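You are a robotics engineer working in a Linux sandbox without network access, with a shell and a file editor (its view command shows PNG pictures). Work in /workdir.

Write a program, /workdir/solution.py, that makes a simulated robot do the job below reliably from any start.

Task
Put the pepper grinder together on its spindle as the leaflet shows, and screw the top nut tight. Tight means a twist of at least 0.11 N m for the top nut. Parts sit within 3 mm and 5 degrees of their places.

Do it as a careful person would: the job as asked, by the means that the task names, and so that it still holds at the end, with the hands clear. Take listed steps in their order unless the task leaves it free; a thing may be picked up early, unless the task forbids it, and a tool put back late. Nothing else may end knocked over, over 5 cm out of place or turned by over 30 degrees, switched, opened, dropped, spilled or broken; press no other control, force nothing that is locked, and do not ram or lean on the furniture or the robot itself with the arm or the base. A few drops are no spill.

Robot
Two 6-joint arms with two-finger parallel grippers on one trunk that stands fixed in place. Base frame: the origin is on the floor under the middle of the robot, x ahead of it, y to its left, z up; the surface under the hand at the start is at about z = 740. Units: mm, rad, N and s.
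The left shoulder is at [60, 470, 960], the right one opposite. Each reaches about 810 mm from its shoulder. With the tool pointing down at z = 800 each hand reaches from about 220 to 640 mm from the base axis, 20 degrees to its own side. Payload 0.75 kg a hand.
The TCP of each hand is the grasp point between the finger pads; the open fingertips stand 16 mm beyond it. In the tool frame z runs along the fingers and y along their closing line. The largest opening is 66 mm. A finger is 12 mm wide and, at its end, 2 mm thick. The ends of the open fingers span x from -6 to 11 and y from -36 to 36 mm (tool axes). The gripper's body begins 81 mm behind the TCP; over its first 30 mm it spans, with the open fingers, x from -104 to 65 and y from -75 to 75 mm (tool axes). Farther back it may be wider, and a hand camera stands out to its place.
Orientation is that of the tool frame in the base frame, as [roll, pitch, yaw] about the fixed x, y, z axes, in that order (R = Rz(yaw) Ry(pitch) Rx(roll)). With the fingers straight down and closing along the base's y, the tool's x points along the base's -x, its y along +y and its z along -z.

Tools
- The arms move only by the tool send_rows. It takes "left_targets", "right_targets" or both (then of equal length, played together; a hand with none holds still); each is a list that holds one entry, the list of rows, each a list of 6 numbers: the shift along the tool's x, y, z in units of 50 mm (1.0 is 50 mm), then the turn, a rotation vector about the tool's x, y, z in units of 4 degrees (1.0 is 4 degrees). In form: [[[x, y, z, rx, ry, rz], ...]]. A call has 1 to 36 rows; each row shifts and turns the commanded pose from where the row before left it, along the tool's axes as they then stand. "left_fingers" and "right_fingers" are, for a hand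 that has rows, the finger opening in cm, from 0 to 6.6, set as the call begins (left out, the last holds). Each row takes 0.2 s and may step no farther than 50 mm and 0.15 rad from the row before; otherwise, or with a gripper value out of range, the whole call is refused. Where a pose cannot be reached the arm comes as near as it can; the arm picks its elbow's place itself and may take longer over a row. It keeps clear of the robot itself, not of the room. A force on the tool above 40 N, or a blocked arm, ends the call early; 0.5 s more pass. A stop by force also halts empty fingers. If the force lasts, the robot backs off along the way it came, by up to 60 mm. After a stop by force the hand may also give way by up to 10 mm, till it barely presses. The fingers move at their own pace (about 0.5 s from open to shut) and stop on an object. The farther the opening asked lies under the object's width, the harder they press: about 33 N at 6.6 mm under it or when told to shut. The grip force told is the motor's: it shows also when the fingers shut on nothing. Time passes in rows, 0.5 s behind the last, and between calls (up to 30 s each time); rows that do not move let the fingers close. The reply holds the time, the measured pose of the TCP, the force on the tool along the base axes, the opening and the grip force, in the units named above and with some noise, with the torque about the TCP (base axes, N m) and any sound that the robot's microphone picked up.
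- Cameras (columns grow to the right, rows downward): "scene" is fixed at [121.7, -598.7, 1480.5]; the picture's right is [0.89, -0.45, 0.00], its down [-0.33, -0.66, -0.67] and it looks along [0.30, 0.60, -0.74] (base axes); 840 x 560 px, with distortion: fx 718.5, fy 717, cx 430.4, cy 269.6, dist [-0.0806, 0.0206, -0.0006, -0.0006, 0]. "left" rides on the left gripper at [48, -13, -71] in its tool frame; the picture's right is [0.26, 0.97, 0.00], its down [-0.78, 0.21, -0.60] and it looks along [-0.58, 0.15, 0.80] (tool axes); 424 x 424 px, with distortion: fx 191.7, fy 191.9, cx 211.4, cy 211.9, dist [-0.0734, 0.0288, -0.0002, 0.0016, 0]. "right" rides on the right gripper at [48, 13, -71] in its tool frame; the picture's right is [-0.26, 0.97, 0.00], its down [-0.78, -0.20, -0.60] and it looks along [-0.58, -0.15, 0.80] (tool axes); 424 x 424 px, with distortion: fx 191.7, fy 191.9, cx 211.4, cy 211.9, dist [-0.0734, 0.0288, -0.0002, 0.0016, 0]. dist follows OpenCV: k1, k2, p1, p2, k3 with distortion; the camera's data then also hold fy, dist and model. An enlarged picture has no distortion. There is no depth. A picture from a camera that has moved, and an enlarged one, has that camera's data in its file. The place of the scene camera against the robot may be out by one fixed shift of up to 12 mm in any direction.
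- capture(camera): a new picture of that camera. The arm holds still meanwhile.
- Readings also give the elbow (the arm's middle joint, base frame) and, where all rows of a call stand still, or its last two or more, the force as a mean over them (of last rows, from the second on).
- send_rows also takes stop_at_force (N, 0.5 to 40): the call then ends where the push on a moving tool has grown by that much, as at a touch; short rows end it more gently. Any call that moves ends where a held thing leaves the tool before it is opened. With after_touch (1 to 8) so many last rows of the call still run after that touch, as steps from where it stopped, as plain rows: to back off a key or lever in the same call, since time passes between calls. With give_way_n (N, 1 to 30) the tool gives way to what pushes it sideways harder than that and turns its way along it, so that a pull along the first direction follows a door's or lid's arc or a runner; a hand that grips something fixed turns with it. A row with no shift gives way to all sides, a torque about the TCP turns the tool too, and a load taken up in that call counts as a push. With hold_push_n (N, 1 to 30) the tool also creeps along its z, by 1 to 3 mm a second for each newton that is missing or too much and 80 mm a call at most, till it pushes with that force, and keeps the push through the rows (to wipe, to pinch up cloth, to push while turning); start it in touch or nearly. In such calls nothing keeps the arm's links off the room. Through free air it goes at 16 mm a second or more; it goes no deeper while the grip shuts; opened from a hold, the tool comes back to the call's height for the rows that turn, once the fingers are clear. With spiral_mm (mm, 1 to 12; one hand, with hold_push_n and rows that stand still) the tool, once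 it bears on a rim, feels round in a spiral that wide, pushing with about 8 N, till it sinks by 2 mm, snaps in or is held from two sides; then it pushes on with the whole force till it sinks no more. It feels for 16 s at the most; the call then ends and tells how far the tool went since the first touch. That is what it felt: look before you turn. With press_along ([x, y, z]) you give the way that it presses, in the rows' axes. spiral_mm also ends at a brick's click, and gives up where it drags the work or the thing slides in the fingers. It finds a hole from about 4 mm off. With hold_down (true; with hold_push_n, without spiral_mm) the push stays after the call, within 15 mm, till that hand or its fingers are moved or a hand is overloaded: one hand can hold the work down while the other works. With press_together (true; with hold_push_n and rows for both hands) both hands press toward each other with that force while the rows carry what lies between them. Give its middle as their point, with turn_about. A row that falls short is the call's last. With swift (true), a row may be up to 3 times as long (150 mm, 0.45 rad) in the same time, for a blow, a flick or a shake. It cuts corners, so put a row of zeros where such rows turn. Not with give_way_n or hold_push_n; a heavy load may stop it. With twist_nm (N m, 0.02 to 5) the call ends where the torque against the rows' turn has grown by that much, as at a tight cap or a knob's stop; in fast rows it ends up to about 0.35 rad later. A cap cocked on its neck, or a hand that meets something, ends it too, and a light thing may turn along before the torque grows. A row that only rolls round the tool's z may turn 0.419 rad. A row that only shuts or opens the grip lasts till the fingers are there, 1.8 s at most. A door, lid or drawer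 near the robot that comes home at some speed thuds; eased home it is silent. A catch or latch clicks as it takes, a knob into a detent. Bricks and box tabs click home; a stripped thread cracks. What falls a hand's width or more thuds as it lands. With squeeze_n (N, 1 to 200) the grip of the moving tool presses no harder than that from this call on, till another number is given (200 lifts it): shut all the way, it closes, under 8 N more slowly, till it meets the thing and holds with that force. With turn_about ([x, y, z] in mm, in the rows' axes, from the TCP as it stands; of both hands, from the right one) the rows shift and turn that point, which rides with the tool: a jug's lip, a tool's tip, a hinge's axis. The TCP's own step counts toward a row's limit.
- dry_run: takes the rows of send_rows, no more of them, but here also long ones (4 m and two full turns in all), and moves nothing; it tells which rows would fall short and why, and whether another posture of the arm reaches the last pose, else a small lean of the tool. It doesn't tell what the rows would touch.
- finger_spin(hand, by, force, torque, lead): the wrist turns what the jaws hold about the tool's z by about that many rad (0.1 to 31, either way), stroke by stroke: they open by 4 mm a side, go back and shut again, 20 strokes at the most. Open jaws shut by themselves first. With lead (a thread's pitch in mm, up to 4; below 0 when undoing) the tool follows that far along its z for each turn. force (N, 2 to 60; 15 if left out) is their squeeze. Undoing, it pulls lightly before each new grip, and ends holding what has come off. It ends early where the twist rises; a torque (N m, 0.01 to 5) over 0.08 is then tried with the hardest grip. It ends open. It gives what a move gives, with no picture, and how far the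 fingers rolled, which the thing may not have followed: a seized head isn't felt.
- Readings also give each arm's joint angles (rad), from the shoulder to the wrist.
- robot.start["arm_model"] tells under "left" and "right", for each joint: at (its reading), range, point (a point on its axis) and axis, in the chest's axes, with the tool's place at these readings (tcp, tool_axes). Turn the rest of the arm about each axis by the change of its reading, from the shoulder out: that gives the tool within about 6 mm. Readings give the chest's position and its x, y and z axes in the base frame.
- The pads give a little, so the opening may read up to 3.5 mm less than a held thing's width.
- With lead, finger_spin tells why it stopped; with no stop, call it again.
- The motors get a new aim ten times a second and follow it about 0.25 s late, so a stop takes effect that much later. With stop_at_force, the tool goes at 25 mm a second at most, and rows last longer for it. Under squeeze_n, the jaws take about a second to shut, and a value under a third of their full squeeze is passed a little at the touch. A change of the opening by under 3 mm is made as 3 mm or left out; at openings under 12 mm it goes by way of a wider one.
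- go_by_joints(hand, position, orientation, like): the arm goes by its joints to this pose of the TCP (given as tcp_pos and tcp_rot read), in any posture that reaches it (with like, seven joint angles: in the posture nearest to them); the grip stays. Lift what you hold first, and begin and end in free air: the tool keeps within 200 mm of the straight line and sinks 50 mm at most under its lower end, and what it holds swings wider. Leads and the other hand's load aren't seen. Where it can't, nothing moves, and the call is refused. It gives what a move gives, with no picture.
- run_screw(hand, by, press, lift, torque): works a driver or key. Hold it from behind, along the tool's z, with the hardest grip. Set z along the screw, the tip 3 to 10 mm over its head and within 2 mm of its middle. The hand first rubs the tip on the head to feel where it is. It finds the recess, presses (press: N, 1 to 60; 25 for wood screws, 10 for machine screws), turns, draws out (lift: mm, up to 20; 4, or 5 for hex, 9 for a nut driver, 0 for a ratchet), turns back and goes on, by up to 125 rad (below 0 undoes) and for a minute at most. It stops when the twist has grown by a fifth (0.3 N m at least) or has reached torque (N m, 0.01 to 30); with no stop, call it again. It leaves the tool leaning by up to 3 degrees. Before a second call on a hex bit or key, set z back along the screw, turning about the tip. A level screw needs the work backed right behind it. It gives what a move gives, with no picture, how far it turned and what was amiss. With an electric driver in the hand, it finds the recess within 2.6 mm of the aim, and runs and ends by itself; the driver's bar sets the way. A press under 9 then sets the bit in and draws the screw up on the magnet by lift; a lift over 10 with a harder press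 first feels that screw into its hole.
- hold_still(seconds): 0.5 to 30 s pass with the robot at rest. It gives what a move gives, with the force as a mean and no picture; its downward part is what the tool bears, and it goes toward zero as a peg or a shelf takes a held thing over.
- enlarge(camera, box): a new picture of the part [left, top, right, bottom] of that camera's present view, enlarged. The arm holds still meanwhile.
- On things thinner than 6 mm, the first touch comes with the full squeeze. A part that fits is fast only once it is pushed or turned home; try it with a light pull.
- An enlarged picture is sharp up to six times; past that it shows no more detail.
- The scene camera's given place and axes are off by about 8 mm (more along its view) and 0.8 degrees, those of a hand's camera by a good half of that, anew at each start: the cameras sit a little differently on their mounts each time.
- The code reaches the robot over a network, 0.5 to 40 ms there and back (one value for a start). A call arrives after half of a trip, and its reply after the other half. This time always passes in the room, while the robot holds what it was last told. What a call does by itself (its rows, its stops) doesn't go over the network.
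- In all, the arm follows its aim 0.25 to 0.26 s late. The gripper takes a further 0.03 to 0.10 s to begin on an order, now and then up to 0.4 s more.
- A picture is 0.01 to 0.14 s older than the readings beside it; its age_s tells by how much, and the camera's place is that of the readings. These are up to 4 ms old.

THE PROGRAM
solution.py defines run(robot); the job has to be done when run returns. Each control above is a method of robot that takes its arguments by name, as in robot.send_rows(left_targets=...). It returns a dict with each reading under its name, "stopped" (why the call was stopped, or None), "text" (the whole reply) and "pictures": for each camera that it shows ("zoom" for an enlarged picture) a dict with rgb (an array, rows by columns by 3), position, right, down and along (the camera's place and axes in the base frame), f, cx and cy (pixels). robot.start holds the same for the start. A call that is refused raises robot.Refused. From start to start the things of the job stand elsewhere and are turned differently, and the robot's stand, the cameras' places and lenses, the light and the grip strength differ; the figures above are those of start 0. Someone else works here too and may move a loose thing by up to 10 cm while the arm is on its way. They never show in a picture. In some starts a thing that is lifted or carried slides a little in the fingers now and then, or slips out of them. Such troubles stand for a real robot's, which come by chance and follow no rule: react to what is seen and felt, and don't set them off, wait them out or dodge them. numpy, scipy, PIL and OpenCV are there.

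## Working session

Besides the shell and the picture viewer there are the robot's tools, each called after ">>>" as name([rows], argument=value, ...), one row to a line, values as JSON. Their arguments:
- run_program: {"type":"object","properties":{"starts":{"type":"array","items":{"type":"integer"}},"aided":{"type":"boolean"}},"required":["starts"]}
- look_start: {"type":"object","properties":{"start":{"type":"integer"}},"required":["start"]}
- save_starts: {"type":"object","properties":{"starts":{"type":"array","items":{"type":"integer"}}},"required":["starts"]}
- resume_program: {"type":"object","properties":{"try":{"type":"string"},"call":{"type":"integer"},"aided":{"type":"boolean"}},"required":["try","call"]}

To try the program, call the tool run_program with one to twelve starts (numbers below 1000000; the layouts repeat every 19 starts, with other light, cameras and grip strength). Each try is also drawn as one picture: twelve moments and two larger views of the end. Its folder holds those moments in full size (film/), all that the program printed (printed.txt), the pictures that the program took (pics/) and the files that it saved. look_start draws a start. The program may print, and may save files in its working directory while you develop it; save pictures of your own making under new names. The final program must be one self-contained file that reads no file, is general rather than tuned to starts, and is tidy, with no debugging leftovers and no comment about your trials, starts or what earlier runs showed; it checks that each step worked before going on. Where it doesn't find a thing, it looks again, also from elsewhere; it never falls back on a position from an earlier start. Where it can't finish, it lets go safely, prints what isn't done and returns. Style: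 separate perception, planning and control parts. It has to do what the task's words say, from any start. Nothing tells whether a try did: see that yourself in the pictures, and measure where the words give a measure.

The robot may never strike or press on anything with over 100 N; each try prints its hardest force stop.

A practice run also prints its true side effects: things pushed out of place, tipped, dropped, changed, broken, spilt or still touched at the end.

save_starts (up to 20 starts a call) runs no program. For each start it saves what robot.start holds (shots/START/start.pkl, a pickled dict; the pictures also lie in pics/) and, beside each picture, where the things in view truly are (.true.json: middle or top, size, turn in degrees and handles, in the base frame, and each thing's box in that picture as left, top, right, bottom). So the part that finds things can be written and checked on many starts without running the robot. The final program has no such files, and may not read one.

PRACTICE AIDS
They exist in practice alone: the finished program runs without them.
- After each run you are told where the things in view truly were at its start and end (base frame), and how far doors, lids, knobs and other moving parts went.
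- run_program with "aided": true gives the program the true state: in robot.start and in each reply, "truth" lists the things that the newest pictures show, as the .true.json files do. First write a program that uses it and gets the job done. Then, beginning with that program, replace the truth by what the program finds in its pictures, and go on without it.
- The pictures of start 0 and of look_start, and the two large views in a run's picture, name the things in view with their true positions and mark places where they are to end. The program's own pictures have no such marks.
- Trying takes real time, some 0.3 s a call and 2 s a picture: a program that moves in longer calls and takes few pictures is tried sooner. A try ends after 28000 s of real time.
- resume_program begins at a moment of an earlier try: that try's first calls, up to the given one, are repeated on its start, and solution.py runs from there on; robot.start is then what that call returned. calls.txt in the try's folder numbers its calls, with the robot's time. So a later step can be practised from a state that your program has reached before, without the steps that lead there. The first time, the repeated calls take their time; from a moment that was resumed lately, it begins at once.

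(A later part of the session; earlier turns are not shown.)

```bash
cd /workdir && cat src/a_head.py src/a_kin.py src/b_parts.py
```

```text
"""Put the pepper grinder together on its spindle and screw the top nut tight.

Units are mm, rad, N and s. A pose is a 4 x 4 matrix; unless said otherwise it is in the base frame.
"""
import contextlib
import copy
import itertools
from collections import namedtuple

import cv2
import numpy as np
from scipy.optimize import least_squares
from scipy.spatial.transform import Rotation

SIDES = {"left": 1.0, "right": -1.0}
UP = np.array([0.0, 0.0, 1.0])


class Failure(Exception):
    """The job cannot be finished."""


class Setback(Exception):
    """A step did not work out and is to be begun again."""


# ======================================================================================
# Geometry
# ======================================================================================

def unit(v):
    v = np.asarray(v, float)
    return v / np.maximum(np.linalg.norm(v, axis=-1, keepdims=True), 1e-12)


def turn(vector):
    return Rotation.from_rotvec(vector).as_matrix()


def turn_vector(matrix):
    return Rotation.from_matrix(matrix).as_rotvec()


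def angle_between(a, b):
    return np.arctan2(np.linalg.norm(np.cross(a, b), axis=-1), (a * b).sum(-1))


def turn_onto(a, b):
    """The smallest rotation that takes the direction a to b."""
    return turn(unit(np.cross(a, b)) * angle_between(a, b))


def pose(rotation=np.eye(3), position=np.zeros(3)):
    rotation, position = np.asarray(rotation, float), np.asarray(position, float)
    out = np.zeros(np.broadcast_shapes(rotation.shape[:-2], position.shape[:-1]) + (4, 4))
    out[..., :3, :3], out[..., :3, 3], out[..., 3, 3] = rotation, position, 1.0
    return out


def inverse(frame):
    back = np.swapaxes(frame[..., :3, :3], -1, -2)
    return pose(back, -(back @ frame[..., :3, 3:])[..., 0])


def transform(frame, points):
    return points @ frame[:3, :3].T + frame[:3, 3]


def shifted(frame, shift):
    return pose(frame[..., :3, :3], frame[..., :3, 3] + shift)


def between(start, end, shares):
    """Poses on the straight way from start to end."""
    shares = np.asarray(shares, float)[:, None]
    spin = turn_vector(start[:3, :3].T @ end[:3, :3])
    return pose(start[:3, :3] @ turn(shares * spin), start[:3, 3] + shares * (end[:3, 3] - start[:3, 3]))


def hand_turn(yaw, tilt):
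    """Fingers down, closing level, leaning out by tilt toward the heading yaw."""
    yaw, tilt = np.broadcast_arrays(np.asarray(yaw, float), np.asarray(tilt, float))
    angles = np.stack([np.pi - tilt, yaw], -1)
    return Rotation.from_euler("yz", angles.reshape(-1, 2)).as_matrix().reshape(yaw.shape + (3, 3))



def reported_pose(reply, side):
    return pose(Rotation.from_euler("xyz", reply[side + "_tcp_rot"]).as_matrix(), reply[side + "_tcp_pos"])

class Kinematics:
    """One arm: waist, shoulder, elbow and a wrist whose three axes meet."""

    def __init__(self, model, chest):
        joints = [j for j, axis in enumerate(model["axis"]) if np.any(axis)]
        points = np.array(model["point"])[joints] + chest
        tool = pose(np.array(model["tool_axes"]).T, np.array(model["tcp"]) + chest)
        self.shoulder = points[1]
        self.upper, self.fore, self.hand = np.linalg.norm(np.diff([*points[[1, 2, 4]], tool[:3, 3]], axis=0), axis=1)
        sense = np.where([1, 0, 0, 1, 0, 1], np.sign(model["axis"][0][2]), 1.0)[:, None]
        travel = (np.array(model["range"]) - np.array(model["at"])[:, None])[joints]
        self.limits = np.sort(self.angles(tool)[:, None] + sense * travel)

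    def wrist(self, tool):
        return tool[..., :3, 3] - self.hand * tool[..., :3, 2]

    def angles(self, tool):
        """Joint angles, elbow up, for one or many poses of the tool."""
        reach = self.wrist(tool) - self.shoulder
        length = np.linalg.norm(reach, axis=-1)
        waist = np.arctan2(reach[..., 1], reach[..., 0])
        dip = -np.arcsin(reach[..., 2] / length)
        upper, fore = (np.arccos(np.clip((a * a + length ** 2 - b * b) / (2 * a * length), -1, 1))
                       for a, b in ((self.upper, self.fore), (self.fore, self.upper)))
        level = np.stack([-np.sin(waist), np.cos(waist), 0 * waist], -1)
        slope = dip + fore
        forearm = np.stack([np.cos(waist) * np.cos(slope), np.sin(waist) * np.cos(slope), -np.sin(slope)], -1)
        closing, along = tool[..., :3, 1], tool[..., :3, 2]
        hinge = unit(np.cross(forearm, along))
        twist, roll = (np.arctan2((np.cross(a, b) * axis).sum(-1), (a * b).sum(-1))
                       for a, b, axis in ((level, hinge, forearm), (hinge, closing, along)))
        return np.stack([waist, dip - upper, upper + fore, twist, angle_between(forearm, along), roll], -1)

    def links(self, angles):
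        """The elbow's place and the tool's pose at these joint angles."""
        frame, places = np.eye(3), [self.shoulder]
        for joint, (axis, length) in enumerate(zip((2, 1, 1, 0, 1, 0), (0, self.upper, self.fore, 0, self.hand, 0))):
            cos, sin = np.cos(angles[..., joint]), np.sin(angles[..., joint])
            step = np.zeros(cos.shape + (3, 3))
            i, j = (axis + 1) % 3, (axis + 2) % 3
            step[..., axis, axis], step[..., i, i], step[..., j, j] = 1, cos, cos
            step[..., j, i], step[..., i, j] = sin, -sin
            frame = frame @ step
            places.append(places[-1] + length * frame[..., 0])
        return places[2], pose(frame[..., ::-1] * [-1, 1, 1], places[-1])

    def tool(self, angles):
        return self.links(angles)[1]


# ======================================================================================
# The parts
# ======================================================================================

class Solid:
    """A turned shape. Its profile lists (radius, height, how well the edge shows) from the
    bottom up the outside, over the top and down the bore."""

    CELLS_PER_MM = 10

    def __init__(self, profile):
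        self.r, self.z, self.crease = np.array(profile, float).T
        steps = np.diff([self.r, self.z]).T
        self.normals, self.lengths = unit(steps[:, ::-1] * [1, -1]), np.linalg.norm(steps, axis=1)
        self.radius, self.height = self.r.max(), self.z.max()
        self.middle = UP * self.height / 2
        corners = np.round(np.c_[self.r, self.z] * self.CELLS_PER_MM).astype(np.int32)
        section = cv2.fillPoly(np.zeros(corners.max(0)[::-1] + 3, np.uint8), [corners], 1)
        self.section = cv2.erode(section, np.ones((5, 5), np.uint8)).astype(bool)
        self.section[0] = False

    def hides(self, points, eye):
        """Which points the solid hides from the eye, both in its own frame."""
        rays = unit(eye - points)
        span = np.hypot(self.height, 2 * self.radius)
        nearest = (([0, 0, self.height / 2] - points) * rays).sum(1)
        first = np.maximum(nearest - span / 2, 0.6)
        last = np.maximum(np.minimum(nearest + span / 2, np.linalg.norm(eye - points, axis=1)), first)
        depths = first[:, None] + (last - first)[:, None] * np.linspace(0, 1, 60) ** 1.3
        probes = (points[:, None] + rays[:, None] * depths[..., None]) * self.CELLS_PER_MM
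        rows = np.clip(np.round(probes[..., 2]), 0, self.section.shape[0] - 1).astype(int)
        columns = np.minimum(np.round(np.hypot(probes[..., 0], probes[..., 1])), self.section.shape[1] - 1)
        return self.section[rows, columns.astype(int)].any(1)

    def edges(self, eye, gap):
        """Points about gap apart on the edges that the eye sees, with their tangents and weights."""
        out, heading = np.hypot(eye[0], eye[1]), np.arctan2(eye[1], eye[0])
        rows = []
        for i in np.flatnonzero(self.r[1:-1] > 0.5) + 1:
            r, z = self.r[i], self.z[i]
            count = int(np.clip(2 * np.pi * r / gap, 10, 120))
            angle = (np.arange(count) + 0.5) * 2 * np.pi / count
            below, above = self.normals[i - 1:i + 1] @ [out * np.cos(angle) - r, np.full(count, eye[2] - z)] > 0
            weight = np.where(below & above, self.crease[i], below ^ above)
            cos, sin = np.cos(angle), np.sin(angle)
            rows.append(np.c_[r * cos, r * sin, np.full(count, z), -sin, cos, np.zeros(count), weight])
        for i in np.flatnonzero(self.normals[:, 0] > 0.05):
            across, along = self.normals[i]
            cos = (self.r[i] - along * (eye[2] - self.z[i]) / across) / max(out, 1e-6)
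            count = int(min(round(self.lengths[i] * out / np.hypot(out, eye[2] - self.z[i]) / gap), 40))
            if abs(cos) < 1 and count:
                share = (np.arange(count) + 0.5) / count
                r, z = (v[i] + share * (v[i + 1] - v[i]) for v in (self.r, self.z))
                for sin in np.sqrt(1 - cos * cos) * np.array([1, -1]):
                    rows.append(np.c_[r * cos, r * sin, z, np.tile([-along * cos, -along * sin, across, 1], (count, 1))])
        rows = np.vstack(rows)
        rows = rows[rows[:, 6] > 0]
        rows = rows[~self.hides(rows[:, :3], np.array([out, 0, eye[2]]))]
        spin = turn(heading * UP).T
        return rows[:, :3] @ spin, rows[:, 3:6] @ spin, rows[:, 6]

    def shell(self, top=np.inf, count=20):
        """Points round the outside, up to the height top."""
        keep = self.z <= top
        angle = np.arange(count)[:, None] * 2 * np.pi / count
        r, z = self.r[keep], self.z[keep]
        return np.stack([r * np.cos(angle), r * np.sin(angle), z + 0 * angle], -1).reshape(-1, 3)


FOOT_BASE = [(0, 0, 0), (27.7, 0, 0.3), (28.9, 1.1, 0.3), (28.9, 12, 0.7), (26.95, 14, 1), (18.9, 14, 0.7),
             (18.95, 17.5, 0.7), (17.5, 19, 1), (3, 19, 0)]
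SPINDLE = [(2.98, 154.2, 1), (2.96, 165.5, 0), (1.98, 167, 1), (0, 167, 0)]
SOLIDS = {name: Solid(profile) for name, profile in {
    "foot": FOOT_BASE + SPINDLE,
    "cone": [(3.47, 0, 0), (11.12, 0, 1), (11.14, 9, 0), (7.78, 18, 0.7), (3.47, 18, 1), (3.47, 0, 0)],
    "ring": [(12.1, 0, 0), (17.7, 0, 0.3), (18.33, 0.5, 0.3), (18.33, 15.35, 0.3), (17.77, 16, 1), (12.72, 16, 1),
             (12.1, 15.35, 0.3), (12.1, 0, 0)],
    "bush": [(3.5, 0, 0), (7, 0, 0.3), (7.5, 0.5, 0.3), (7.47, 23.4, 1), (6.85, 24, 0.5), (4.1, 24, 0.7),
             (3.5, 23.4, 0.7), (3.5, 0, 0)],
    "barrel": [(20.3, 0, 0), (25.76, 0, 0.3), (27.15, 3, 1), (27.25, 12.3, 1), (26.25, 14.5, 0), (26.3, 17.5, 0),
               (24.1, 44.5, 0), (23.7, 60, 0), (24.36, 77.6, 0), (25.93, 89.8, 0), (26, 92.7, 0), (24.9, 95, 0.5),
               (20.3, 95, 1), (20.3, 0, 0)],
    "guide": [(3.47, 0, 0), (17.2, 0, 0), (19.6, 2.3, 0), (19.6, 7, 0), (24.42, 7, 1), (24.42, 15, 0.5),
              (3.47, 15, 1), (3.47, 0, 0)],
    "head": [(3.45, 0, 0), (22.7, 0, 0), (25.4, 3.2, 0), (26, 8.6, 0), (25.85, 14, 0), (25.4, 18.1, 0),
             (21.9, 25, 0), (19.2, 27.4, 0), (14.4, 30.5, 0), (9, 32, 0), (3.45, 32, 1), (3.45, 0, 0)],
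    "collar": [(3.84, 0, 0), (9.4, 0, 0.3), (9.95, 0.5, 0.3), (9.95, 7.3, 0.3), (9.4, 8, 1), (4.1, 8, 1),
               (3.84, 7, 0.3), (3.84, 0, 0)],
    "nut": [(0, 0, 0), (9.25, 0, 0.3), (10.4, 0.9, 0.3), (10.4, 12.4, 0), (9.6, 15.15, 0), (8.9, 16.8, 0),
            (6.2, 18.95, 0), (4, 20, 0), (0, 20, 0)],
}.items()}
BARE_FOOT = Solid(FOOT_BASE + [(0, 19, 0)])

SPINDLE_END = Solid([(3, 140, 0)] + SPINDLE)
SPINDLE_ROD = Solid([(0, 19, 0), (3, 19, 0)] + SPINDLE)
SPINDLE_TOP = SOLIDS["foot"].height
TABLE_Z = 740.0
LEAFLET_TOP = 1010.0

WOOD, SHADE, DARK, PALE, BROWN, BRASS = range(6)

# seat: height of the part's bottom over the table when it is fitted. grip: height on the part at which
# it is held. pad: how far beyond the TCP that point lies. lean: the hand's best tilt for it, in degrees.
# play: how far it may slide down in the fingers and still be safe to carry.
Part = namedtuple("Part", "title colours seat grip pad lean play")
PARTS = {
    "foot": Part("foot", [PALE, DARK], 0, 125, 0, 20, 20),
    "cone": Part("cone burr", [DARK, SHADE, PALE], 19, 7, 14.5, 30, 3),
    "ring": Part("ring burr", [PALE, SHADE, DARK], 19, 9, 13, 35, 6),
    "bush": Part("spindle bush", [PALE, SHADE], 37, 14, 10, 30, 6),
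    "barrel": Part("barrel", [BROWN], 14, 82, 3, 20, 10),
    "guide": Part("spindle guide", [DARK], 102, 11.5, 14, 20, 3),
    "head": Part("head", [BROWN], 117, 13, 10, 20, 6),
    "collar": Part("brass collar", [BRASS], 149, 5.5, 15.5, 20, 2.5),
    "nut": Part("top nut", [PALE, SHADE], 157, 8, 13, 0, 3.5),
}
RING_TOP = PARTS["ring"].seat + SOLIDS["ring"].height


def shape(name):
    """The solid by which a part is found in pictures."""
    return BARE_FOOT if name == "foot" else SOLIDS[name]


def outside(name, above=0.0):
    """The outer profile of a fitted part from this height on it, with heights over the table."""
    solid = SOLIDS[name]
    rows = np.c_[solid.r, solid.z + PARTS[name].seat, solid.crease][1:solid.z.argmax() + 1]
    return rows[rows[:, 1] >= PARTS[name].seat + above].tolist()


GRINDER = Solid(FOOT_BASE[:5] + outside("barrel", 1) + outside("guide", 8) + [(23, 117.5, 1)] + outside("head", 1)
                + outside("collar", 1) + [(0, 157, 0)])
```

```bash
cd /workdir && cat src/g_task.py
```

```text
# ======================================================================================
# The job
# ======================================================================================

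# x, y (to the hand's own side), z, yaw (likewise) and tilt in degrees
SURVEY = [(340, 330, 1030, 0, 15), (420, 300, 1035, -90, 5), (420, 200, 1035, -150, 0), (390, 0, 1030, -50, 20),
          (380, 100, 1030, -10, 28), (320, 90, 1030, 0, 0), (340, 80, 1030, 70, 0), (330, 150, 970, -20, 35)]
PARKING = (280, 450, 1050, 0, 0)
FREE_STEP, LOADED_STEP = 45.0, 28.0
SEARCH_HEIGHT = 960.0
MIN_FIT = 0.3
MAX_SETBACKS = 25
ENTRY_OFFSETS = [(0, 0, 0), (0, 0, 0), (0.7, 0, 0), (-0.7, 0, 0), (0, 0.7, 0), (0, -0.7, 0)]
START_PUSH = 5.0
TIGHT_TWIST = 0.2
LOOSE_GAP, ENGAGED_GAP, SEATED_GAP = 6.0, 4.8, 1.5


def station(side, x, y, z, yaw, tilt):
    sign = SIDES[side]
    return pose(hand_turn(sign * np.radians(yaw), np.radians(tilt)), [x, sign * y, z])


class Job:
    def __init__(self, robot):
        self.robot = robot
        self.world = World(robot.start)
        self.planner = Planner(self.world)
        self.arms = {side: Arm(robot, side, model) for side, model in self.world.calibration.models.items()}
        self.working = None
        self.foot_placed = self.tight = False

    def run(self):
        self.survey()
        setbacks = 0
        while not self.tight:
            try:
                self.recover()
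                self.next_step()
            except Setback as setback:
                print(f"Setback: {setback}")
                setbacks += 1
                if setbacks > MAX_SETBACKS:
                    raise Failure("too much went wrong") from setback
                if self.working:
                    self.planner.shun(self.working.side, self.working.aim)

    def next_step(self):
        if not self.foot_placed:
            self.place_foot()
        elif self.world.next_part():
            self.fit(self.world.next_part())
        else:
            self.tighten()

    def recover(self):
        """Get back to empty hands and a known place for each part."""
        carriers = [arm for arm in self.arms.values() if arm.part]
        for arm in carriers:
            self.check_grip(arm)
        for name in self.world.missing():
            if all(name != arm.part for arm in carriers):
                self.find(name)
        for arm in carriers:
            self.put_back(arm)

    def finish(self):
        """Leave the hands empty and clear of the work."""
        for arm in self.arms.values():
            if arm.part:
                try:
                    self.put_back(arm)
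                except (Setback, Failure, self.robot.Refused):
                    arm.fingers(FULL_OPENING)
                    arm.part = None
        self.rise()
        with contextlib.suppress(Setback, Failure):
            self.use(None)

    def undone(self):
        steps = [f"fit the {PARTS[name].title}" for name in list(PARTS)[1:] if name not in self.world.stack]
        return steps + ["tighten the top nut"] * (not self.tight)

    # ---- moving about and looking

    def use(self, side):
        """Park the arm that has worked unless it is this one, and give this one."""
        if self.working and self.working.side != side:
            self.go(self.working, station(self.working.side, *PARKING))
        self.working = self.arms.get(side)
        return self.working

    def go(self, arm, goal, width=None):
        opening, step = max(arm.opening, width or 0), LOADED_STEP if arm.part else FREE_STEP
        if not arm.travel(self.planner.route(arm.side, arm.aim, goal, opening, step, arm.load), width):
            raise Setback(f"the {arm.side} hand was stopped on its way")

    def rise(self):
        """Take the working hand and its load above all that may stand on the table."""
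        arm = self.working
        if arm:
            lowest = transform(arm.aim, np.vstack([arm.load, np.zeros(3)]))[:, 2].min()
            arm.travel(self.planner.leg(arm.side, arm.aim, shifted(arm.aim, max(SEARCH_HEIGHT - lowest, 0) * UP), 20))

    def survey(self):
        looks = []
        for arm in self.arms.values():
            start = arm.aim
            arm.straight(pose(start[:3, :3], [min(start[0, 3], 300), start[1, 3] + 30 * SIDES[arm.side], 1045]), FREE_STEP)
            arm.travel(self.planner.leg(arm.side, arm.aim, station(arm.side, *PARKING), FREE_STEP), FULL_OPENING)
        for side, arm in self.arms.items():
            for where in SURVEY:
                arm.travel(self.planner.leg(side, arm.aim, station(side, *where), FREE_STEP))
                view = arm.view()
                looks.append((view, view.search({name: [standing((0, 0))] for name in PARTS}, 0.06)))
            arm.straight(shifted(arm.aim, 70 * UP), FREE_STEP)
            arm.travel(self.planner.leg(side, arm.aim, station(side, *PARKING), FREE_STEP))
        self.world.survey(looks)

    def find(self, name):
        """Look for a part, first round where it was last seen, then all over the table."""
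        world = self.world
        spot = world.last_seen.get(name, world.area.mean(0))
        sides = [side for side, arm in sorted(self.arms.items(), key=lambda item: item[1] is not self.working)
                 if not arm.part]
        stops = [(side, tool) for side in sides for tool in self.planner.lookouts(side, spot)]
        stops += [(side, station(side, *where)) for side in sides[::-1] for where in SURVEY]
        fits = []
        for side, tool in stops:
            self.rise()
            arm = self.use(side)
            self.go(arm, tool, FULL_OPENING)
            view = arm.view()
            fits += world.candidates(view, name)
            support = [sum(other.score for other in fits if off_axis(other.place, fit.place) < 6) for fit in fits]
            if max(support, default=0) > SURE:
                world.places[name] = fits[np.argmax(support)].place
                self.foot_placed &= name != "foot"
                return
            if name == world.next_part() and "foot" in world.places:
                fit = view.locate_threaded(name, world.seat(name), world.bodies("foot"))
                if fit.score > 0.5:
                    world.take_in(name, fit.place)
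                    return
        raise Failure(f"the {PARTS[name].title} was not found")

    def look_at(self, view, name):
        """Where the loose part stands exactly."""
        world = self.world
        fit = view.locate(shape(name), world.places[name], 8, world.bodies(name))
        if fit.score < MIN_FIT:
            world.forget(name)
            raise Setback(f"the {PARTS[name].title} is not where it was")
        world.places[name] = fit.place
        for other in world.gone(view):
            if view.locate(shape(other), world.places[other], 5, world.bodies(other)).score < MIN_FIT:
                world.forget(other)
                raise Setback(f"the {PARTS[other].title} is not where it was")
        return fit.place

    # ---- picking up and putting down

    def pick(self, name, grasp):
        world, arm = self.world, self.use(grasp.side)
        self.go(arm, shifted(grasp.tool, hover_height(name) * UP), open_width(name))
        arm.correct(1.0)
        place = self.look_at(arm.view(), name)
        self.take(arm, name, place, grasp.tool[:3, :3])
        world.forget(name)
        threaded = "foot" in world.places and off_axis(place, world.places["foot"]) < 15
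        arm.straight(shifted(arm.aim, (40 + threaded * (TABLE_Z + SPINDLE_TOP - place[2, 3])) * UP), 8)
        self.measure_hold(arm, arm.view())
        if not well_held(name, arm.hold):
            raise Setback(f"the {PARTS[name].title} does not sit well in the fingers")
        return arm

    def take(self, arm, name, place, rotation):
        """Come down on a part that has just been seen at this place, and grip it."""
        goal = grip_poses(name, place, rotation)
        arm.straight(shifted(goal, 8 * UP), 12)
        arm.correct(1.0)
        if arm.settle(goal, pad_point(name), 14, 0.7 if name == "nut" else 1.0):
            arm.fingers(0)
            if grips(arm.opening, name):
                arm.part, arm.hold = name, between_pads(name, inverse(arm.tool) @ place)
                return
            arm.fingers(open_width(name))
        arm.straight(shifted(goal, hover_height(name) * UP), 20)
        raise Setback(f"the fingers did not get hold of the {PARTS[name].title}")

    def check_grip(self, arm):
        if not grips(arm.opening, arm.part):
            name, arm.part = arm.part, None
            self.world.last_seen[name] = arm.tool[:2, 3]
            raise Setback(f"the {PARTS[name].title} slipped out of the fingers")

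    def measure_hold(self, arm, view):
        """Find how the part sits in the fingers."""
        self.check_grip(arm)
        fit = view.locate_held(arm.part, arm.hold)
        if fit.score < MIN_FIT:
            raise Setback(f"the {PARTS[arm.part].title} is not seen in the fingers")
        arm.hold = fit.place

    def place_foot(self):
        """Stand the foot where both hands can work on it."""
        move = "barrel" not in self.world.stack and self.planner.work_spot()
        if move:
            self.carry("foot", *move)
        self.foot_placed = True

    def carry(self, name, spot, grasp):
        self.set_down(self.pick(name, grasp), spot)

    def put_back(self, arm):
        self.set_down(self.use(arm.side), self.planner.resting_spot(arm.side, arm.part, arm.hold))

    def set_down(self, arm, spot):
        name = arm.part
        grasp = self.planner.on_table(arm.side, name, arm.hold, spot, self.world.bodies())
        if np.isinf(grasp.cost):
            raise Setback(f"the {PARTS[name].title} cannot be put there with this grip")
        self.go(arm, shifted(grasp.tool, 40 * UP))
        arm.correct(1.0)
        self.measure_hold(arm, arm.view())
        goal = upright_pose(arm.hold, grasp.tool[:3, :3], spot[:3, 3])
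        arm.straight(shifted(goal, 10 * UP), 10)
        arm.correct(1.0)
        arm.settle(shifted(goal, 3 * UP), arm.hold[:3, 3], 12, 2.0)
        arm.straight(shifted(goal, -2 * UP), 2)
        self.world.places[name] = standing(arm.bottom)
        self.let_go(arm, hover_height(name) + 10)
        self.look_at(arm.view(), name)

    def let_go(self, arm, rise):
        arm.fingers(open_width(arm.part))
        arm.part = None
        arm.straight(shifted(arm.aim, rise * UP), 15)

    # ---- threading parts onto the spindle

    def fit(self, name):
        """Fetch a part, thread it onto the spindle and see that it has gone down to its seat."""
        world = self.world
        arm = self.fetch(name)
        grasp = self.planner.on_spindle(arm.side, name, arm.hold, world.places["foot"],
                                        world.bodies("foot", *world.stack))
        if np.isinf(grasp.cost):
            raise Setback(f"the {PARTS[name].title} cannot be threaded with this grip")
        rotation = grasp.tool[:3, :3]
        self.thread(arm, rotation)
        if name == "nut":
            self.stroke(arm, LOOSE_GAP, True)
        else:
            if name == "barrel":
                self.pass_ring(arm, rotation)
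            self.lower(arm, rotation, self.planner.stop_height(arm.side, name, arm.hold))
        world.last_seen[name] = world.places["foot"][:2, 3]
        self.let_go(arm, TABLE_Z + SPINDLE_TOP + 50 - arm.aim[2, 3])
        fit = arm.view().locate_threaded(name, world.seat(name), world.bodies("foot"))
        if fit.score < MIN_FIT:
            raise Setback(f"the {PARTS[name].title} is not seen on the spindle")
        if not world.take_in(name, fit.place):
            raise Setback(f"the {PARTS[name].title} hangs over its seat")

    def fetch(self, name):
        """Pick a part up with a grip that suits the spindle, if need be by way of a better spot."""
        world, planner = self.world, self.planner
        if np.isinf(planner.next_grasp(name, world.places[name]).cost):
            self.carry(name, *planner.relay(name))
        grasp = planner.next_grasp(name, world.places[name])
        if np.isinf(grasp.cost):
            raise Setback(f"the {PARTS[name].title} cannot be fitted from where it stands")
        return self.pick(name, grasp)

    def thread(self, arm, rotation):
        for offset in ENTRY_OFFSETS:
            if self.enter(arm, rotation, self.sight_tip(arm, rotation) + rotation @ offset * [1, 1, 0]):
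                return
        raise Setback(f"the {PARTS[arm.part].title} did not go onto the spindle")

    def sight_grinder(self, view, load=()):
        """Bring the grinder's place up to date. False if it is not seen."""
        world, mark = self.world, self.world.landmark()
        others = [*load, *world.bodies(mark, "foot"), (SPINDLE_ROD, world.places["foot"])]
        fit = view.locate(shape(mark), world.seat(mark), 10, others)
        if fit.score > MIN_FIT:
            world.places["foot"] = pose(position=fit.place[:3, 3] - PARTS[mark].seat * UP)
        return fit.score > MIN_FIT

    def sight_tip(self, arm, rotation):
        """Where the spindle's tip is, from a look at it from either side."""
        world, name = self.world, arm.part
        on_tip = upright_pose(arm.hold, rotation, world.places["foot"][:3, 3] + SPINDLE_TOP * UP)
        sights = []
        for tool in self.planner.tip_looks(arm.side, name, arm.hold, on_tip):
            self.go(arm, tool)
            view = arm.view()
            self.measure_hold(arm, view)
            if name == "nut" and not on_wrist_axis(arm.hold, 1.5):
                raise Setback("the top nut sits askew in the fingers")
            load = [(SOLIDS[name], view.tool @ arm.hold)]
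            seen = self.sight_grinder(view, load)
            end = view.locate(SPINDLE_END, world.places["foot"], 4, load + world.bodies("foot"), depth=1.0)
            if end.score < MIN_FIT:
                if not seen:
                    world.forget("foot")
                raise Setback("the spindle's tip is not seen")
            sights.append((view.camera[:3, 3], transform(end.place, SPINDLE_TOP * UP)))
        tip = crossing(sights)
        world.places["foot"] = standing(tip)
        return tip

    def enter(self, arm, rotation, tip):
        """Set the held part over the tip and push it on a little way. False if it does not go on."""
        def over_tip(height):
            return upright_pose(arm.hold, rotation, tip + height * UP)

        arm.follow([over_tip(height) for height in (25, 25, 25, 18, 12, 10)])
        arm.correct(1.0)
        for _ in range(3):
            bottom = arm.hold[:3, 3]
            if not arm.settle(over_tip(2), bottom, 16, 0.5 if SOLIDS[arm.part].r[0] < 5 else 2):
                return False
            self.measure_hold(arm, arm.view())
            if np.linalg.norm(arm.hold[:2, 3] - bottom[:2]) < 0.6:
                break
        for depth in np.arange(1, 22, 2.0):
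            arm.straight(over_tip(-depth), 2)
            if tip[2] - arm.bottom[2] > 6 or arm.push > TOUCH:
                break
        self.check_grip(arm)
        if tip[2] - arm.bottom[2] > (2.5 if arm.part == "nut" else 6):
            return True
        arm.straight(over_tip(25), 10)
        return False

    def lower(self, arm, rotation, height):
        """Follow the spindle down till the part's bottom is at this height over the table. False if it meets something."""
        low = self.world.places["foot"][:3, 3] + height * UP
        for _ in range(30):
            if arm.bottom[2] < low[2] + 1.5 or arm.push > TOUCH:
                break
            arm.correct(0.6)
            left = transform(arm.aim, arm.hold[:3, 3])[2] - low[2]
            arm.straight(upright_pose(arm.hold, rotation, low + max(left - 15, 0) * UP), 5)
        return arm.bottom[2] < low[2] + 3

    def pass_ring(self, arm, rotation):
        """Steer the barrel, which has little room there, over the ring burr."""
        world = self.world
        self.lower(arm, rotation, RING_TOP + 12)
        for offset in ENTRY_OFFSETS[1:]:
            view = arm.view()
            self.measure_hold(arm, view)
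            self.sight_grinder(view, [(SOLIDS["barrel"], view.tool @ arm.hold)])
            world.places["foot"] = standing(world.places["foot"][:3, 3] + 2 * rotation @ offset)
            over_ring = upright_pose(arm.hold, rotation, world.places["foot"][:3, 3] + (RING_TOP + 3) * UP)
            arm.settle(over_ring, arm.hold[:3, 3], 16, 0.6)
            if self.lower(arm, rotation, RING_TOP - 8):
                return
            arm.straight(shifted(over_ring, 22 * UP), 8)

    # ---- the nut

    def tighten(self):
        """Run the nut down with one hand, stroke by stroke, while the other holds the barrel."""
        turning, steadying = self.planner.tightening(self.world.places["foot"])
        arm, holder = self.use(turning.side), self.arms[steadying.side]
        self.go(arm, shifted(turning.tool, hover_height("nut") * UP), open_width("nut"))
        gaps = [self.sight_nut(arm.view(), LOOSE_GAP / 2, 6)[1]]
        try:
            self.steady(holder, steadying.tool)
            tight = False
            for _ in range(14):
                place, gap = self.sight_nut(arm.view(), gaps[-1], 3)
                self.tight = tight and gap < SEATED_GAP
                if self.tight:
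                    return
                gaps.append(gap)
                self.take(arm, "nut", place, turn_onto(arm.tool[:3, 2], -UP) @ arm.tool[:3, :3])
                stalled = len(gaps) > 3 and gaps[-3] - gap < 0.6
                tight = self.stroke(arm, gap, gap > ENGAGED_GAP or (stalled and gap > SEATED_GAP))
                self.let_go(arm, 32)
                arm.roll_to(-ROLL_SPAN, 0.41)
            raise Failure("the top nut did not come tight")
        finally:
            self.withdraw(holder)

    def sight_nut(self, view, gap, reach):
        """The nut's place on the spindle, and how far it is over its seat."""
        world, nut = self.world, SOLIDS["nut"]
        if not self.sight_grinder(view, [(nut, shifted(world.seat("nut"), gap * UP))]):
            world.forget("foot")
            raise Setback("the grinder is not where it was")
        fit = view.locate(nut, shifted(world.seat("nut"), gap * UP), reach, depth=reach / 2)
        if fit.score < MIN_FIT:
            world.stack.remove("nut")
            raise Setback("the top nut is not seen on the spindle")
        return fit.place, fit.place[2, 3] - world.seat("nut")[2, 3]

    def steady(self, holder, tool):
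        """Grip the barrel from the side."""
        holder.travel(self.planner.swing(holder.side, holder.aim, backed_off(tool)), FULL_OPENING)
        holder.correct(1.0)
        fit = holder.view().locate(GRINDER, self.world.places["foot"], 10, depth=5.0, tilt=0.03)
        if fit.score < MIN_FIT:
            raise Setback("the other hand does not see the barrel")
        goal = steady_poses(fit.place, turn_onto(UP, fit.place[:3, 2]) @ tool[:3, :3])
        for stop in (backed_off(goal), goal):
            holder.straight(stop, 10)
            holder.correct(1.0)
        if holder.settle(goal, STEADY_PAD, 10, 1.0):
            holder.fingers(0)
        if not grips(holder.opening, "barrel", STEADY_HEIGHT - PARTS["barrel"].seat):
            raise Setback("the other hand did not get hold of the barrel")

    def withdraw(self, holder):
        holder.fingers(FULL_OPENING)
        holder.straight(backed_off(holder.aim), 15)
        holder.travel(self.planner.swing(holder.side, holder.aim, station(holder.side, *PARKING)))

    def stroke(self, arm, gap, pushing):
        """Turn the held nut as far as the wrist goes. True if it has come tight."""
        if pushing:
            arm.bear_down(START_PUSH)
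            arm.roll_to(ROLL_SPAN, 0.3, hold_push_n=START_PUSH, twist_nm=TIGHT_TWIST)
            arm.ease_off()
            return False
        twists = [0.0]
        while arm.roll < ROLL_SPAN - 0.05:
            if not arm.roll_to(min(arm.roll + (0.3 if gap < SEATED_GAP else 1.8), ROLL_SPAN), 0.2):
                return False
            twists.append(arm.twist)
            if min(twists[-2:]) > TIGHT_TWIST:
                return True
        return False


def grips(opening, name, height=None):
    """Whether shut fingers at this opening have the part between them; the pads give a little."""
    solid = SOLIDS[name]
    width = grip_width(name) if height is None else 2 * solid.r[np.abs(solid.z - height) < 15].max()
    return -4.8 < opening - width < 3


def on_wrist_axis(hold, leeway=1.0):
    return np.hypot(*hold[:2, 3]) < 1.6 * leeway and np.hypot(*hold[:2, 2]) < 0.05 * leeway


def well_held(name, hold):
    slid = grip_point(name, hold)[2] - PARTS[name].pad
    return slid < PARTS[name].play and (name != "nut" or on_wrist_axis(hold))


def between_pads(name, hold):
    """A part's pose in the tool frame once the pads have centred it and set it square to them."""
    grip = grip_point(name, hold) * [1, 0, 1]
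    rotation = turn_onto(hold[:3, 2], unit(hold[:3, 2] * [1, 0, 1])) @ hold[:3, :3]
    return pose(rotation, grip - PARTS[name].grip * rotation[:, 2])


def run(robot):
    job = Job(robot)
    try:
        job.run()
    except (Failure, robot.Refused) as failure:
        print(f"Stopped: {failure}")
    job.finish()
    print("Not done: " + ", ".join(job.undone()) if job.undone() else "The grinder is together and its top nut is tight.")
```

>>> run_program(starts=[9,14,0,2,3,5], aided=true)

```text
start 9: the program ran to its end; ended at 114 s after 175 calls; force stops 0; side effects: pm cone is still touched; picture: runs/027_start9/film.png
truly, at the start (base frame, mm): pepper grinder foot middle [511.0, -172.0, 823.0], turned -173.0 degrees; cone burr middle [530.0, -29.0, 749.0], turned 23.0 degrees; ring burr middle [405.0, 94.0, 748.0], turned 121.0 degrees; spindle bush middle [417.0, 28.0, 752.0], turned -90.0 degrees; pepper grinder barrel middle [490.0, 49.0, 787.0], turned -141.0 degrees; spindle guide middle [390.0, -242.0, 747.0], turned 31.0 degrees; pepper grinder head middle [549.0, 176.0, 756.0], turned -153.0 degrees; brass collar middle [490.0, -255.0, 744.0], turned -111.0 degrees; top nut middle [450.0, -75.0, 750.0], turned 41.0 degrees; leaflet middle [724.0, -165.0, 873.0], turned -90.0 degrees
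truly, at the end (base frame, mm): pepper grinder foot middle [394.0, -101.0, 823.0], turned -154.0 degrees; cone burr middle [528.0, -31.0, 772.0], turned 24.0 degrees; ring burr middle [405.0, 94.0, 748.0], turned 121.0 degrees; spindle bush middle [417.0, 28.0, 752.0], turned -90.0 degrees; pepper grinder barrel middle [490.0, 49.0, 787.0], turned -141.0 degrees; spindle guide middle [390.0, -242.0, 747.0], turned 31.0 degrees; pepper grinder head middle [549.0, 176.0, 756.0], turned -153.0 degrees; brass collar middle [490.0, -255.0, 744.0], turned -111.0 degrees; top nut middle [450.0, -75.0, 750.0], turned 41.0 degrees; leaflet middle [724.0, -165.0, 873.0], turned -90.0 degrees; leaflet middle [716.0, 260.0, 873.0], turned 90.0 degrees; fountain base middle [915.0, 50.0, 791.0], turned 90.0 degrees
^^^^^^^^^^^^^
    raise AttributeError(f"module {__name__!r} has no attribute {attr!r}")
AttributeError: module 'numpy' has no attribute 'toolsnonzero'

start 14: the program ran to its end; ended at 119 s after 153 calls; force stops 0; side effects: pm cone is still touched; picture: runs/027_start14/film.png
truly, at the start (base frame, mm): pepper grinder foot middle [463.0, 100.0, 823.0], turned 67.0 degrees; cone burr middle [470.0, 367.0, 749.0], turned 43.0 degrees; ring burr middle [290.0, -25.0, 748.0], turned -84.0 degrees; spindle bush middle [278.0, 182.0, 752.0], turned -63.0 degrees; pepper grinder barrel middle [429.0, 291.0, 787.0], turned 97.0 degrees; spindle guide middle [423.0, -53.0, 747.0], turned 159.0 degrees; pepper grinder head middle [337.0, 120.0, 756.0], turned -110.0 degrees; brass collar middle [321.0, -178.0, 744.0], turned -96.0 degrees; top nut middle [271.0, 80.0, 750.0], turned -159.0 degrees; leaflet middle [624.0, -15.0, 873.0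], turned -90.0 degrees; leaflet middle [616.0, 410.0, 873.0], turned 90.0 degrees
truly, at the end (base frame, mm): pepper grinder foot middle [363.0, 27.0, 823.0], turned -22.0 degrees; cone burr middle [470.0, 368.0, 779.0], turned 43.0 degrees; ring burr middle [290.0, -25.0, 748.0], turned -84.0 degrees; spindle bush middle [278.0, 182.0, 752.0], turned -63.0 degrees; pepper grinder barrel middle [429.0, 291.0, 787.0], turned 97.0 degrees; spindle guide middle [423.0, -53.0, 747.0], turned 159.0 degrees; pepper grinder head middle [337.0, 120.0, 756.0], turned -110.0 degrees; brass collar middle [321.0, -178.0, 744.0], turned -96.0 degrees; top nut middle [271.0, 80.0, 750.0], turned -159.0 degrees; leaflet middle [616.0, 410.0, 873.0], turned 90.0 degrees; large tier middle [805.0, 385.0, 755.0], turned 90.0 degrees; fountain base middle [815.0, 200.0, 791.0], turned 90.0 degrees; leaflet middle [624.0, -15.0, 873.0], turned -90.0 degrees
^^^^^^^^^^^^^
    raise AttributeError(f"module {__name__!r} has no attribute {attr!r}")
AttributeError: module 'numpy' has no attribute 'toolsnonzero'

start 0: the program ran to its end; ended at 115 s after 170 calls; force stops 0; side effects: pm cone is still touched; picture: runs/027_start0/film.png
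truly, at the start (base frame, mm): pepper grinder foot middle [365.0, -232.0, 823.0], turned 71.0 degrees; cone burr middle [375.0, 82.0, 749.0], turned -31.0 degrees; ring burr middle [383.0, 151.0, 748.0], turned 47.0 degrees; spindle bush middle [439.0, 180.0, 752.0], turned -103.0 degrees; pepper grinder barrel middle [354.0, -19.0, 787.0], turned 121.0 degrees; spindle guide middle [459.0, -281.0, 747.0], turned -118.0 degrees; pepper grinder head middle [455.0, -135.0, 756.0], turned -163.0 degrees; brass collar middle [534.0, 24.0, 744.0], turned -46.0 degrees; top nut middle [462.0, -17.0, 750.0], turned 127.0 degrees; leaflet middle [674.0, -165.0, 873.0], turned -90.0 degrees
truly, at the end (base frame, mm): pepper grinder foot middle [358.0, -117.0, 823.0], turned 79.0 degrees; cone burr middle [373.0, 79.0, 773.0], turned -31.0 degrees; ring burr middle [383.0, 151.0, 748.0], turned 47.0 degrees; spindle bush middle [439.0, 180.0, 752.0], turned -103.0 degrees; pepper grinder barrel middle [354.0, -19.0, 787.0], turned 121.0 degrees; spindle guide middle [459.0, -281.0, 747.0], turned -118.0 degrees; pepper grinder head middle [455.0, -135.0, 756.0], turned -163.0 degrees; brass collar middle [534.0, 24.0, 744.0], turned -46.0 degrees; top nut middle [462.0, -17.0, 750.0], turned 127.0 degrees; leaflet middle [666.0, 260.0, 873.0], turned 90.0 degrees; leaflet middle [674.0, -165.0, 873.0], turned -90.0 degrees
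^^^^^^^^^^^^^
    raise AttributeError(f"module {__name__!r} has no attribute {attr!r}")
AttributeError: module 'numpy' has no attribute 'toolsnonzero'

start 2: the program ran to its end; ended at 96 s after 146 calls; force stops 0; side effects: pm cone is still touched; picture: runs/027_start2/film.png
truly, at the start (base frame, mm): pepper grinder foot middle [340.0, 161.0, 823.0], turned -146.0 degrees; cone burr middle [486.0, 37.0, 749.0], turned -58.0 degrees; ring burr middle [481.0, -183.0, 748.0], turned 147.0 degrees; spindle bush middle [462.0, 176.0, 752.0], turned -172.0 degrees; pepper grinder barrel middle [448.0, 416.0, 787.0], turned 173.0 degrees; spindle guide middle [392.0, -183.0, 747.0], turned -133.0 degrees; pepper grinder head middle [497.0, 320.0, 756.0], turned 5.0 degrees; brass collar middle [535.0, -28.0, 744.0], turned -61.0 degrees; top nut middle [532.0, 136.0, 750.0], turned 123.0 degrees; leaflet middle [674.0, -15.0, 873.0], turned -90.0 degrees; leaflet middle [666.0, 410.0, 873.0], turned 90.0 degrees
truly, at the end (base frame, mm): pepper grinder foot middle [340.0, 161.0, 823.0], turned -146.0 degrees; cone burr middle [484.0, 40.0, 771.0], turned -57.0 degrees; ring burr middle [481.0, -183.0, 748.0], turned 147.0 degrees; pepper grinder barrel middle [448.0, 416.0, 787.0], turned 173.0 degrees; spindle guide middle [392.0, -183.0, 747.0], turned -133.0 degrees; pepper grinder head middle [497.0, 320.0, 756.0], turned 5.0 degrees; brass collar middle [535.0, -28.0, 744.0], turned -61.0 degrees; top nut middle [532.0, 136.0, 750.0], turned 123.0 degrees; leaflet middle [674.0, -15.0, 873.0], turned -90.0 degrees; fountain tower middle [840.0, -35.0, 824.0], turned 90.0 degrees; fountain base middle [865.0, 200.0, 791.0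], turned 90.0 degrees; leaflet middle [666.0, 410.0, 873.0], turned 90.0 degrees
^^^^^^^^^^^^^
    raise AttributeError(f"module {__name__!r} has no attribute {attr!r}")
AttributeError: module 'numpy' has no attribute 'toolsnonzero'

start 3: the program ran to its end; ended at 98 s after 150 calls; force stops 0; side effects: pm cone is still touched; picture: runs/027_start3/film.png
truly, at the start (base frame, mm): pepper grinder foot middle [451.0, -107.0, 823.0], turned 143.0 degrees; cone burr middle [337.0, -277.0, 749.0], turned -127.0 degrees; ring burr middle [452.0, 137.0, 748.0], turned -158.0 degrees; spindle bush middle [345.0, -21.0, 752.0], turned -116.0 degrees; pepper grinder barrel middle [332.0, 124.0, 787.0], turned -81.0 degrees; spindle guide middle [342.0, -117.0, 747.0], turned 50.0 degrees; pepper grinder head middle [408.0, 24.0, 756.0], turned 157.0 degrees; brass collar middle [479.0, -4.0, 744.0], turned 5.0 degrees; top nut middle [428.0, -315.0, 750.0], turned -94.0 degrees; leaflet middle [674.0, -115.0, 873.0], turned -90.0 degrees; leaflet middle [666.0, 310.0, 873.0], turned 90.0 degrees
truly, at the end (base frame, mm): pepper grinder foot middle [451.0, -107.0, 823.0], turned 143.0 degrees; cone burr middle [337.0, -277.0, 782.0], turned -126.0 degrees; ring burr middle [452.0, 137.0, 748.0], turned -158.0 degrees; spindle bush middle [345.0, -21.0, 752.0], turned -116.0 degrees; pepper grinder barrel middle [332.0, 124.0, 787.0], turned -81.0 degrees; spindle guide middle [342.0, -117.0, 747.0], turned 50.0 degrees; pepper grinder head middle [408.0, 24.0, 756.0], turned 157.0 degrees; brass collar middle [479.0, -4.0, 744.0], turned 5.0 degrees; top nut middle [428.0, -315.0, 750.0], turned -94.0 degrees; leaflet middle [674.0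, -115.0, 873.0], turned -90.0 degrees
^^^^^^^^^^^^^
    raise AttributeError(f"module {__name__!r} has no attribute {attr!r}")
AttributeError: module 'numpy' has no attribute 'toolsnonzero'

start 5: the program ran to its end; ended at 188 s after 208 calls; force stops 0; side effects: none; picture: runs/027_start5/film.png
truly, at the start (base frame, mm): pepper grinder foot middle [476.0, -84.0, 823.0], turned 37.0 degrees; cone burr middle [307.0, 53.0, 749.0], turned 55.0 degrees; ring burr middle [390.0, -54.0, 748.0], turned -144.0 degrees; spindle bush middle [445.0, 101.0, 752.0], turned -66.0 degrees; pepper grinder barrel middle [399.0, 20.0, 787.0], turned -18.0 degrees; spindle guide middle [502.0, -241.0, 747.0], turned 34.0 degrees; pepper grinder head middle [364.0, 158.0, 756.0], turned 125.0 degrees; brass collar middle [381.0, -119.0, 744.0], turned 158.0 degrees; top nut middle [391.0, -325.0, 750.0], turned -14.0 degrees; leaflet middle [674.0, -115.0, 873.0], turned -90.0 degrees; leaflet middle [666.0, 310.0, 873.0], turned 90.0 degrees
truly, at the end (base frame, mm): pepper grinder foot middle [476.0, -84.0, 823.0], turned 37.0 degrees; ring burr middle [390.0, -54.0, 748.0], turned -144.0 degrees; spindle bush middle [445.0, 101.0, 752.0], turned -66.0 degrees; pepper grinder barrel middle [399.0, 20.0, 787.0], turned -18.0 degrees; spindle guide middle [502.0, -241.0, 747.0], turned 34.0 degrees; pepper grinder head middle [364.0, 158.0, 756.0], turned 125.0 degrees; brass collar middle [381.0, -119.0, 744.0], turned 158.0 degrees
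Stopped: the top nut was not found
Not done: fit the cone burr, fit the ring burr, fit the spindle bush, fit the barrel, fit the spindle guide, fit the head, fit the brass collar, fit the top nut, tighten the top nut
```

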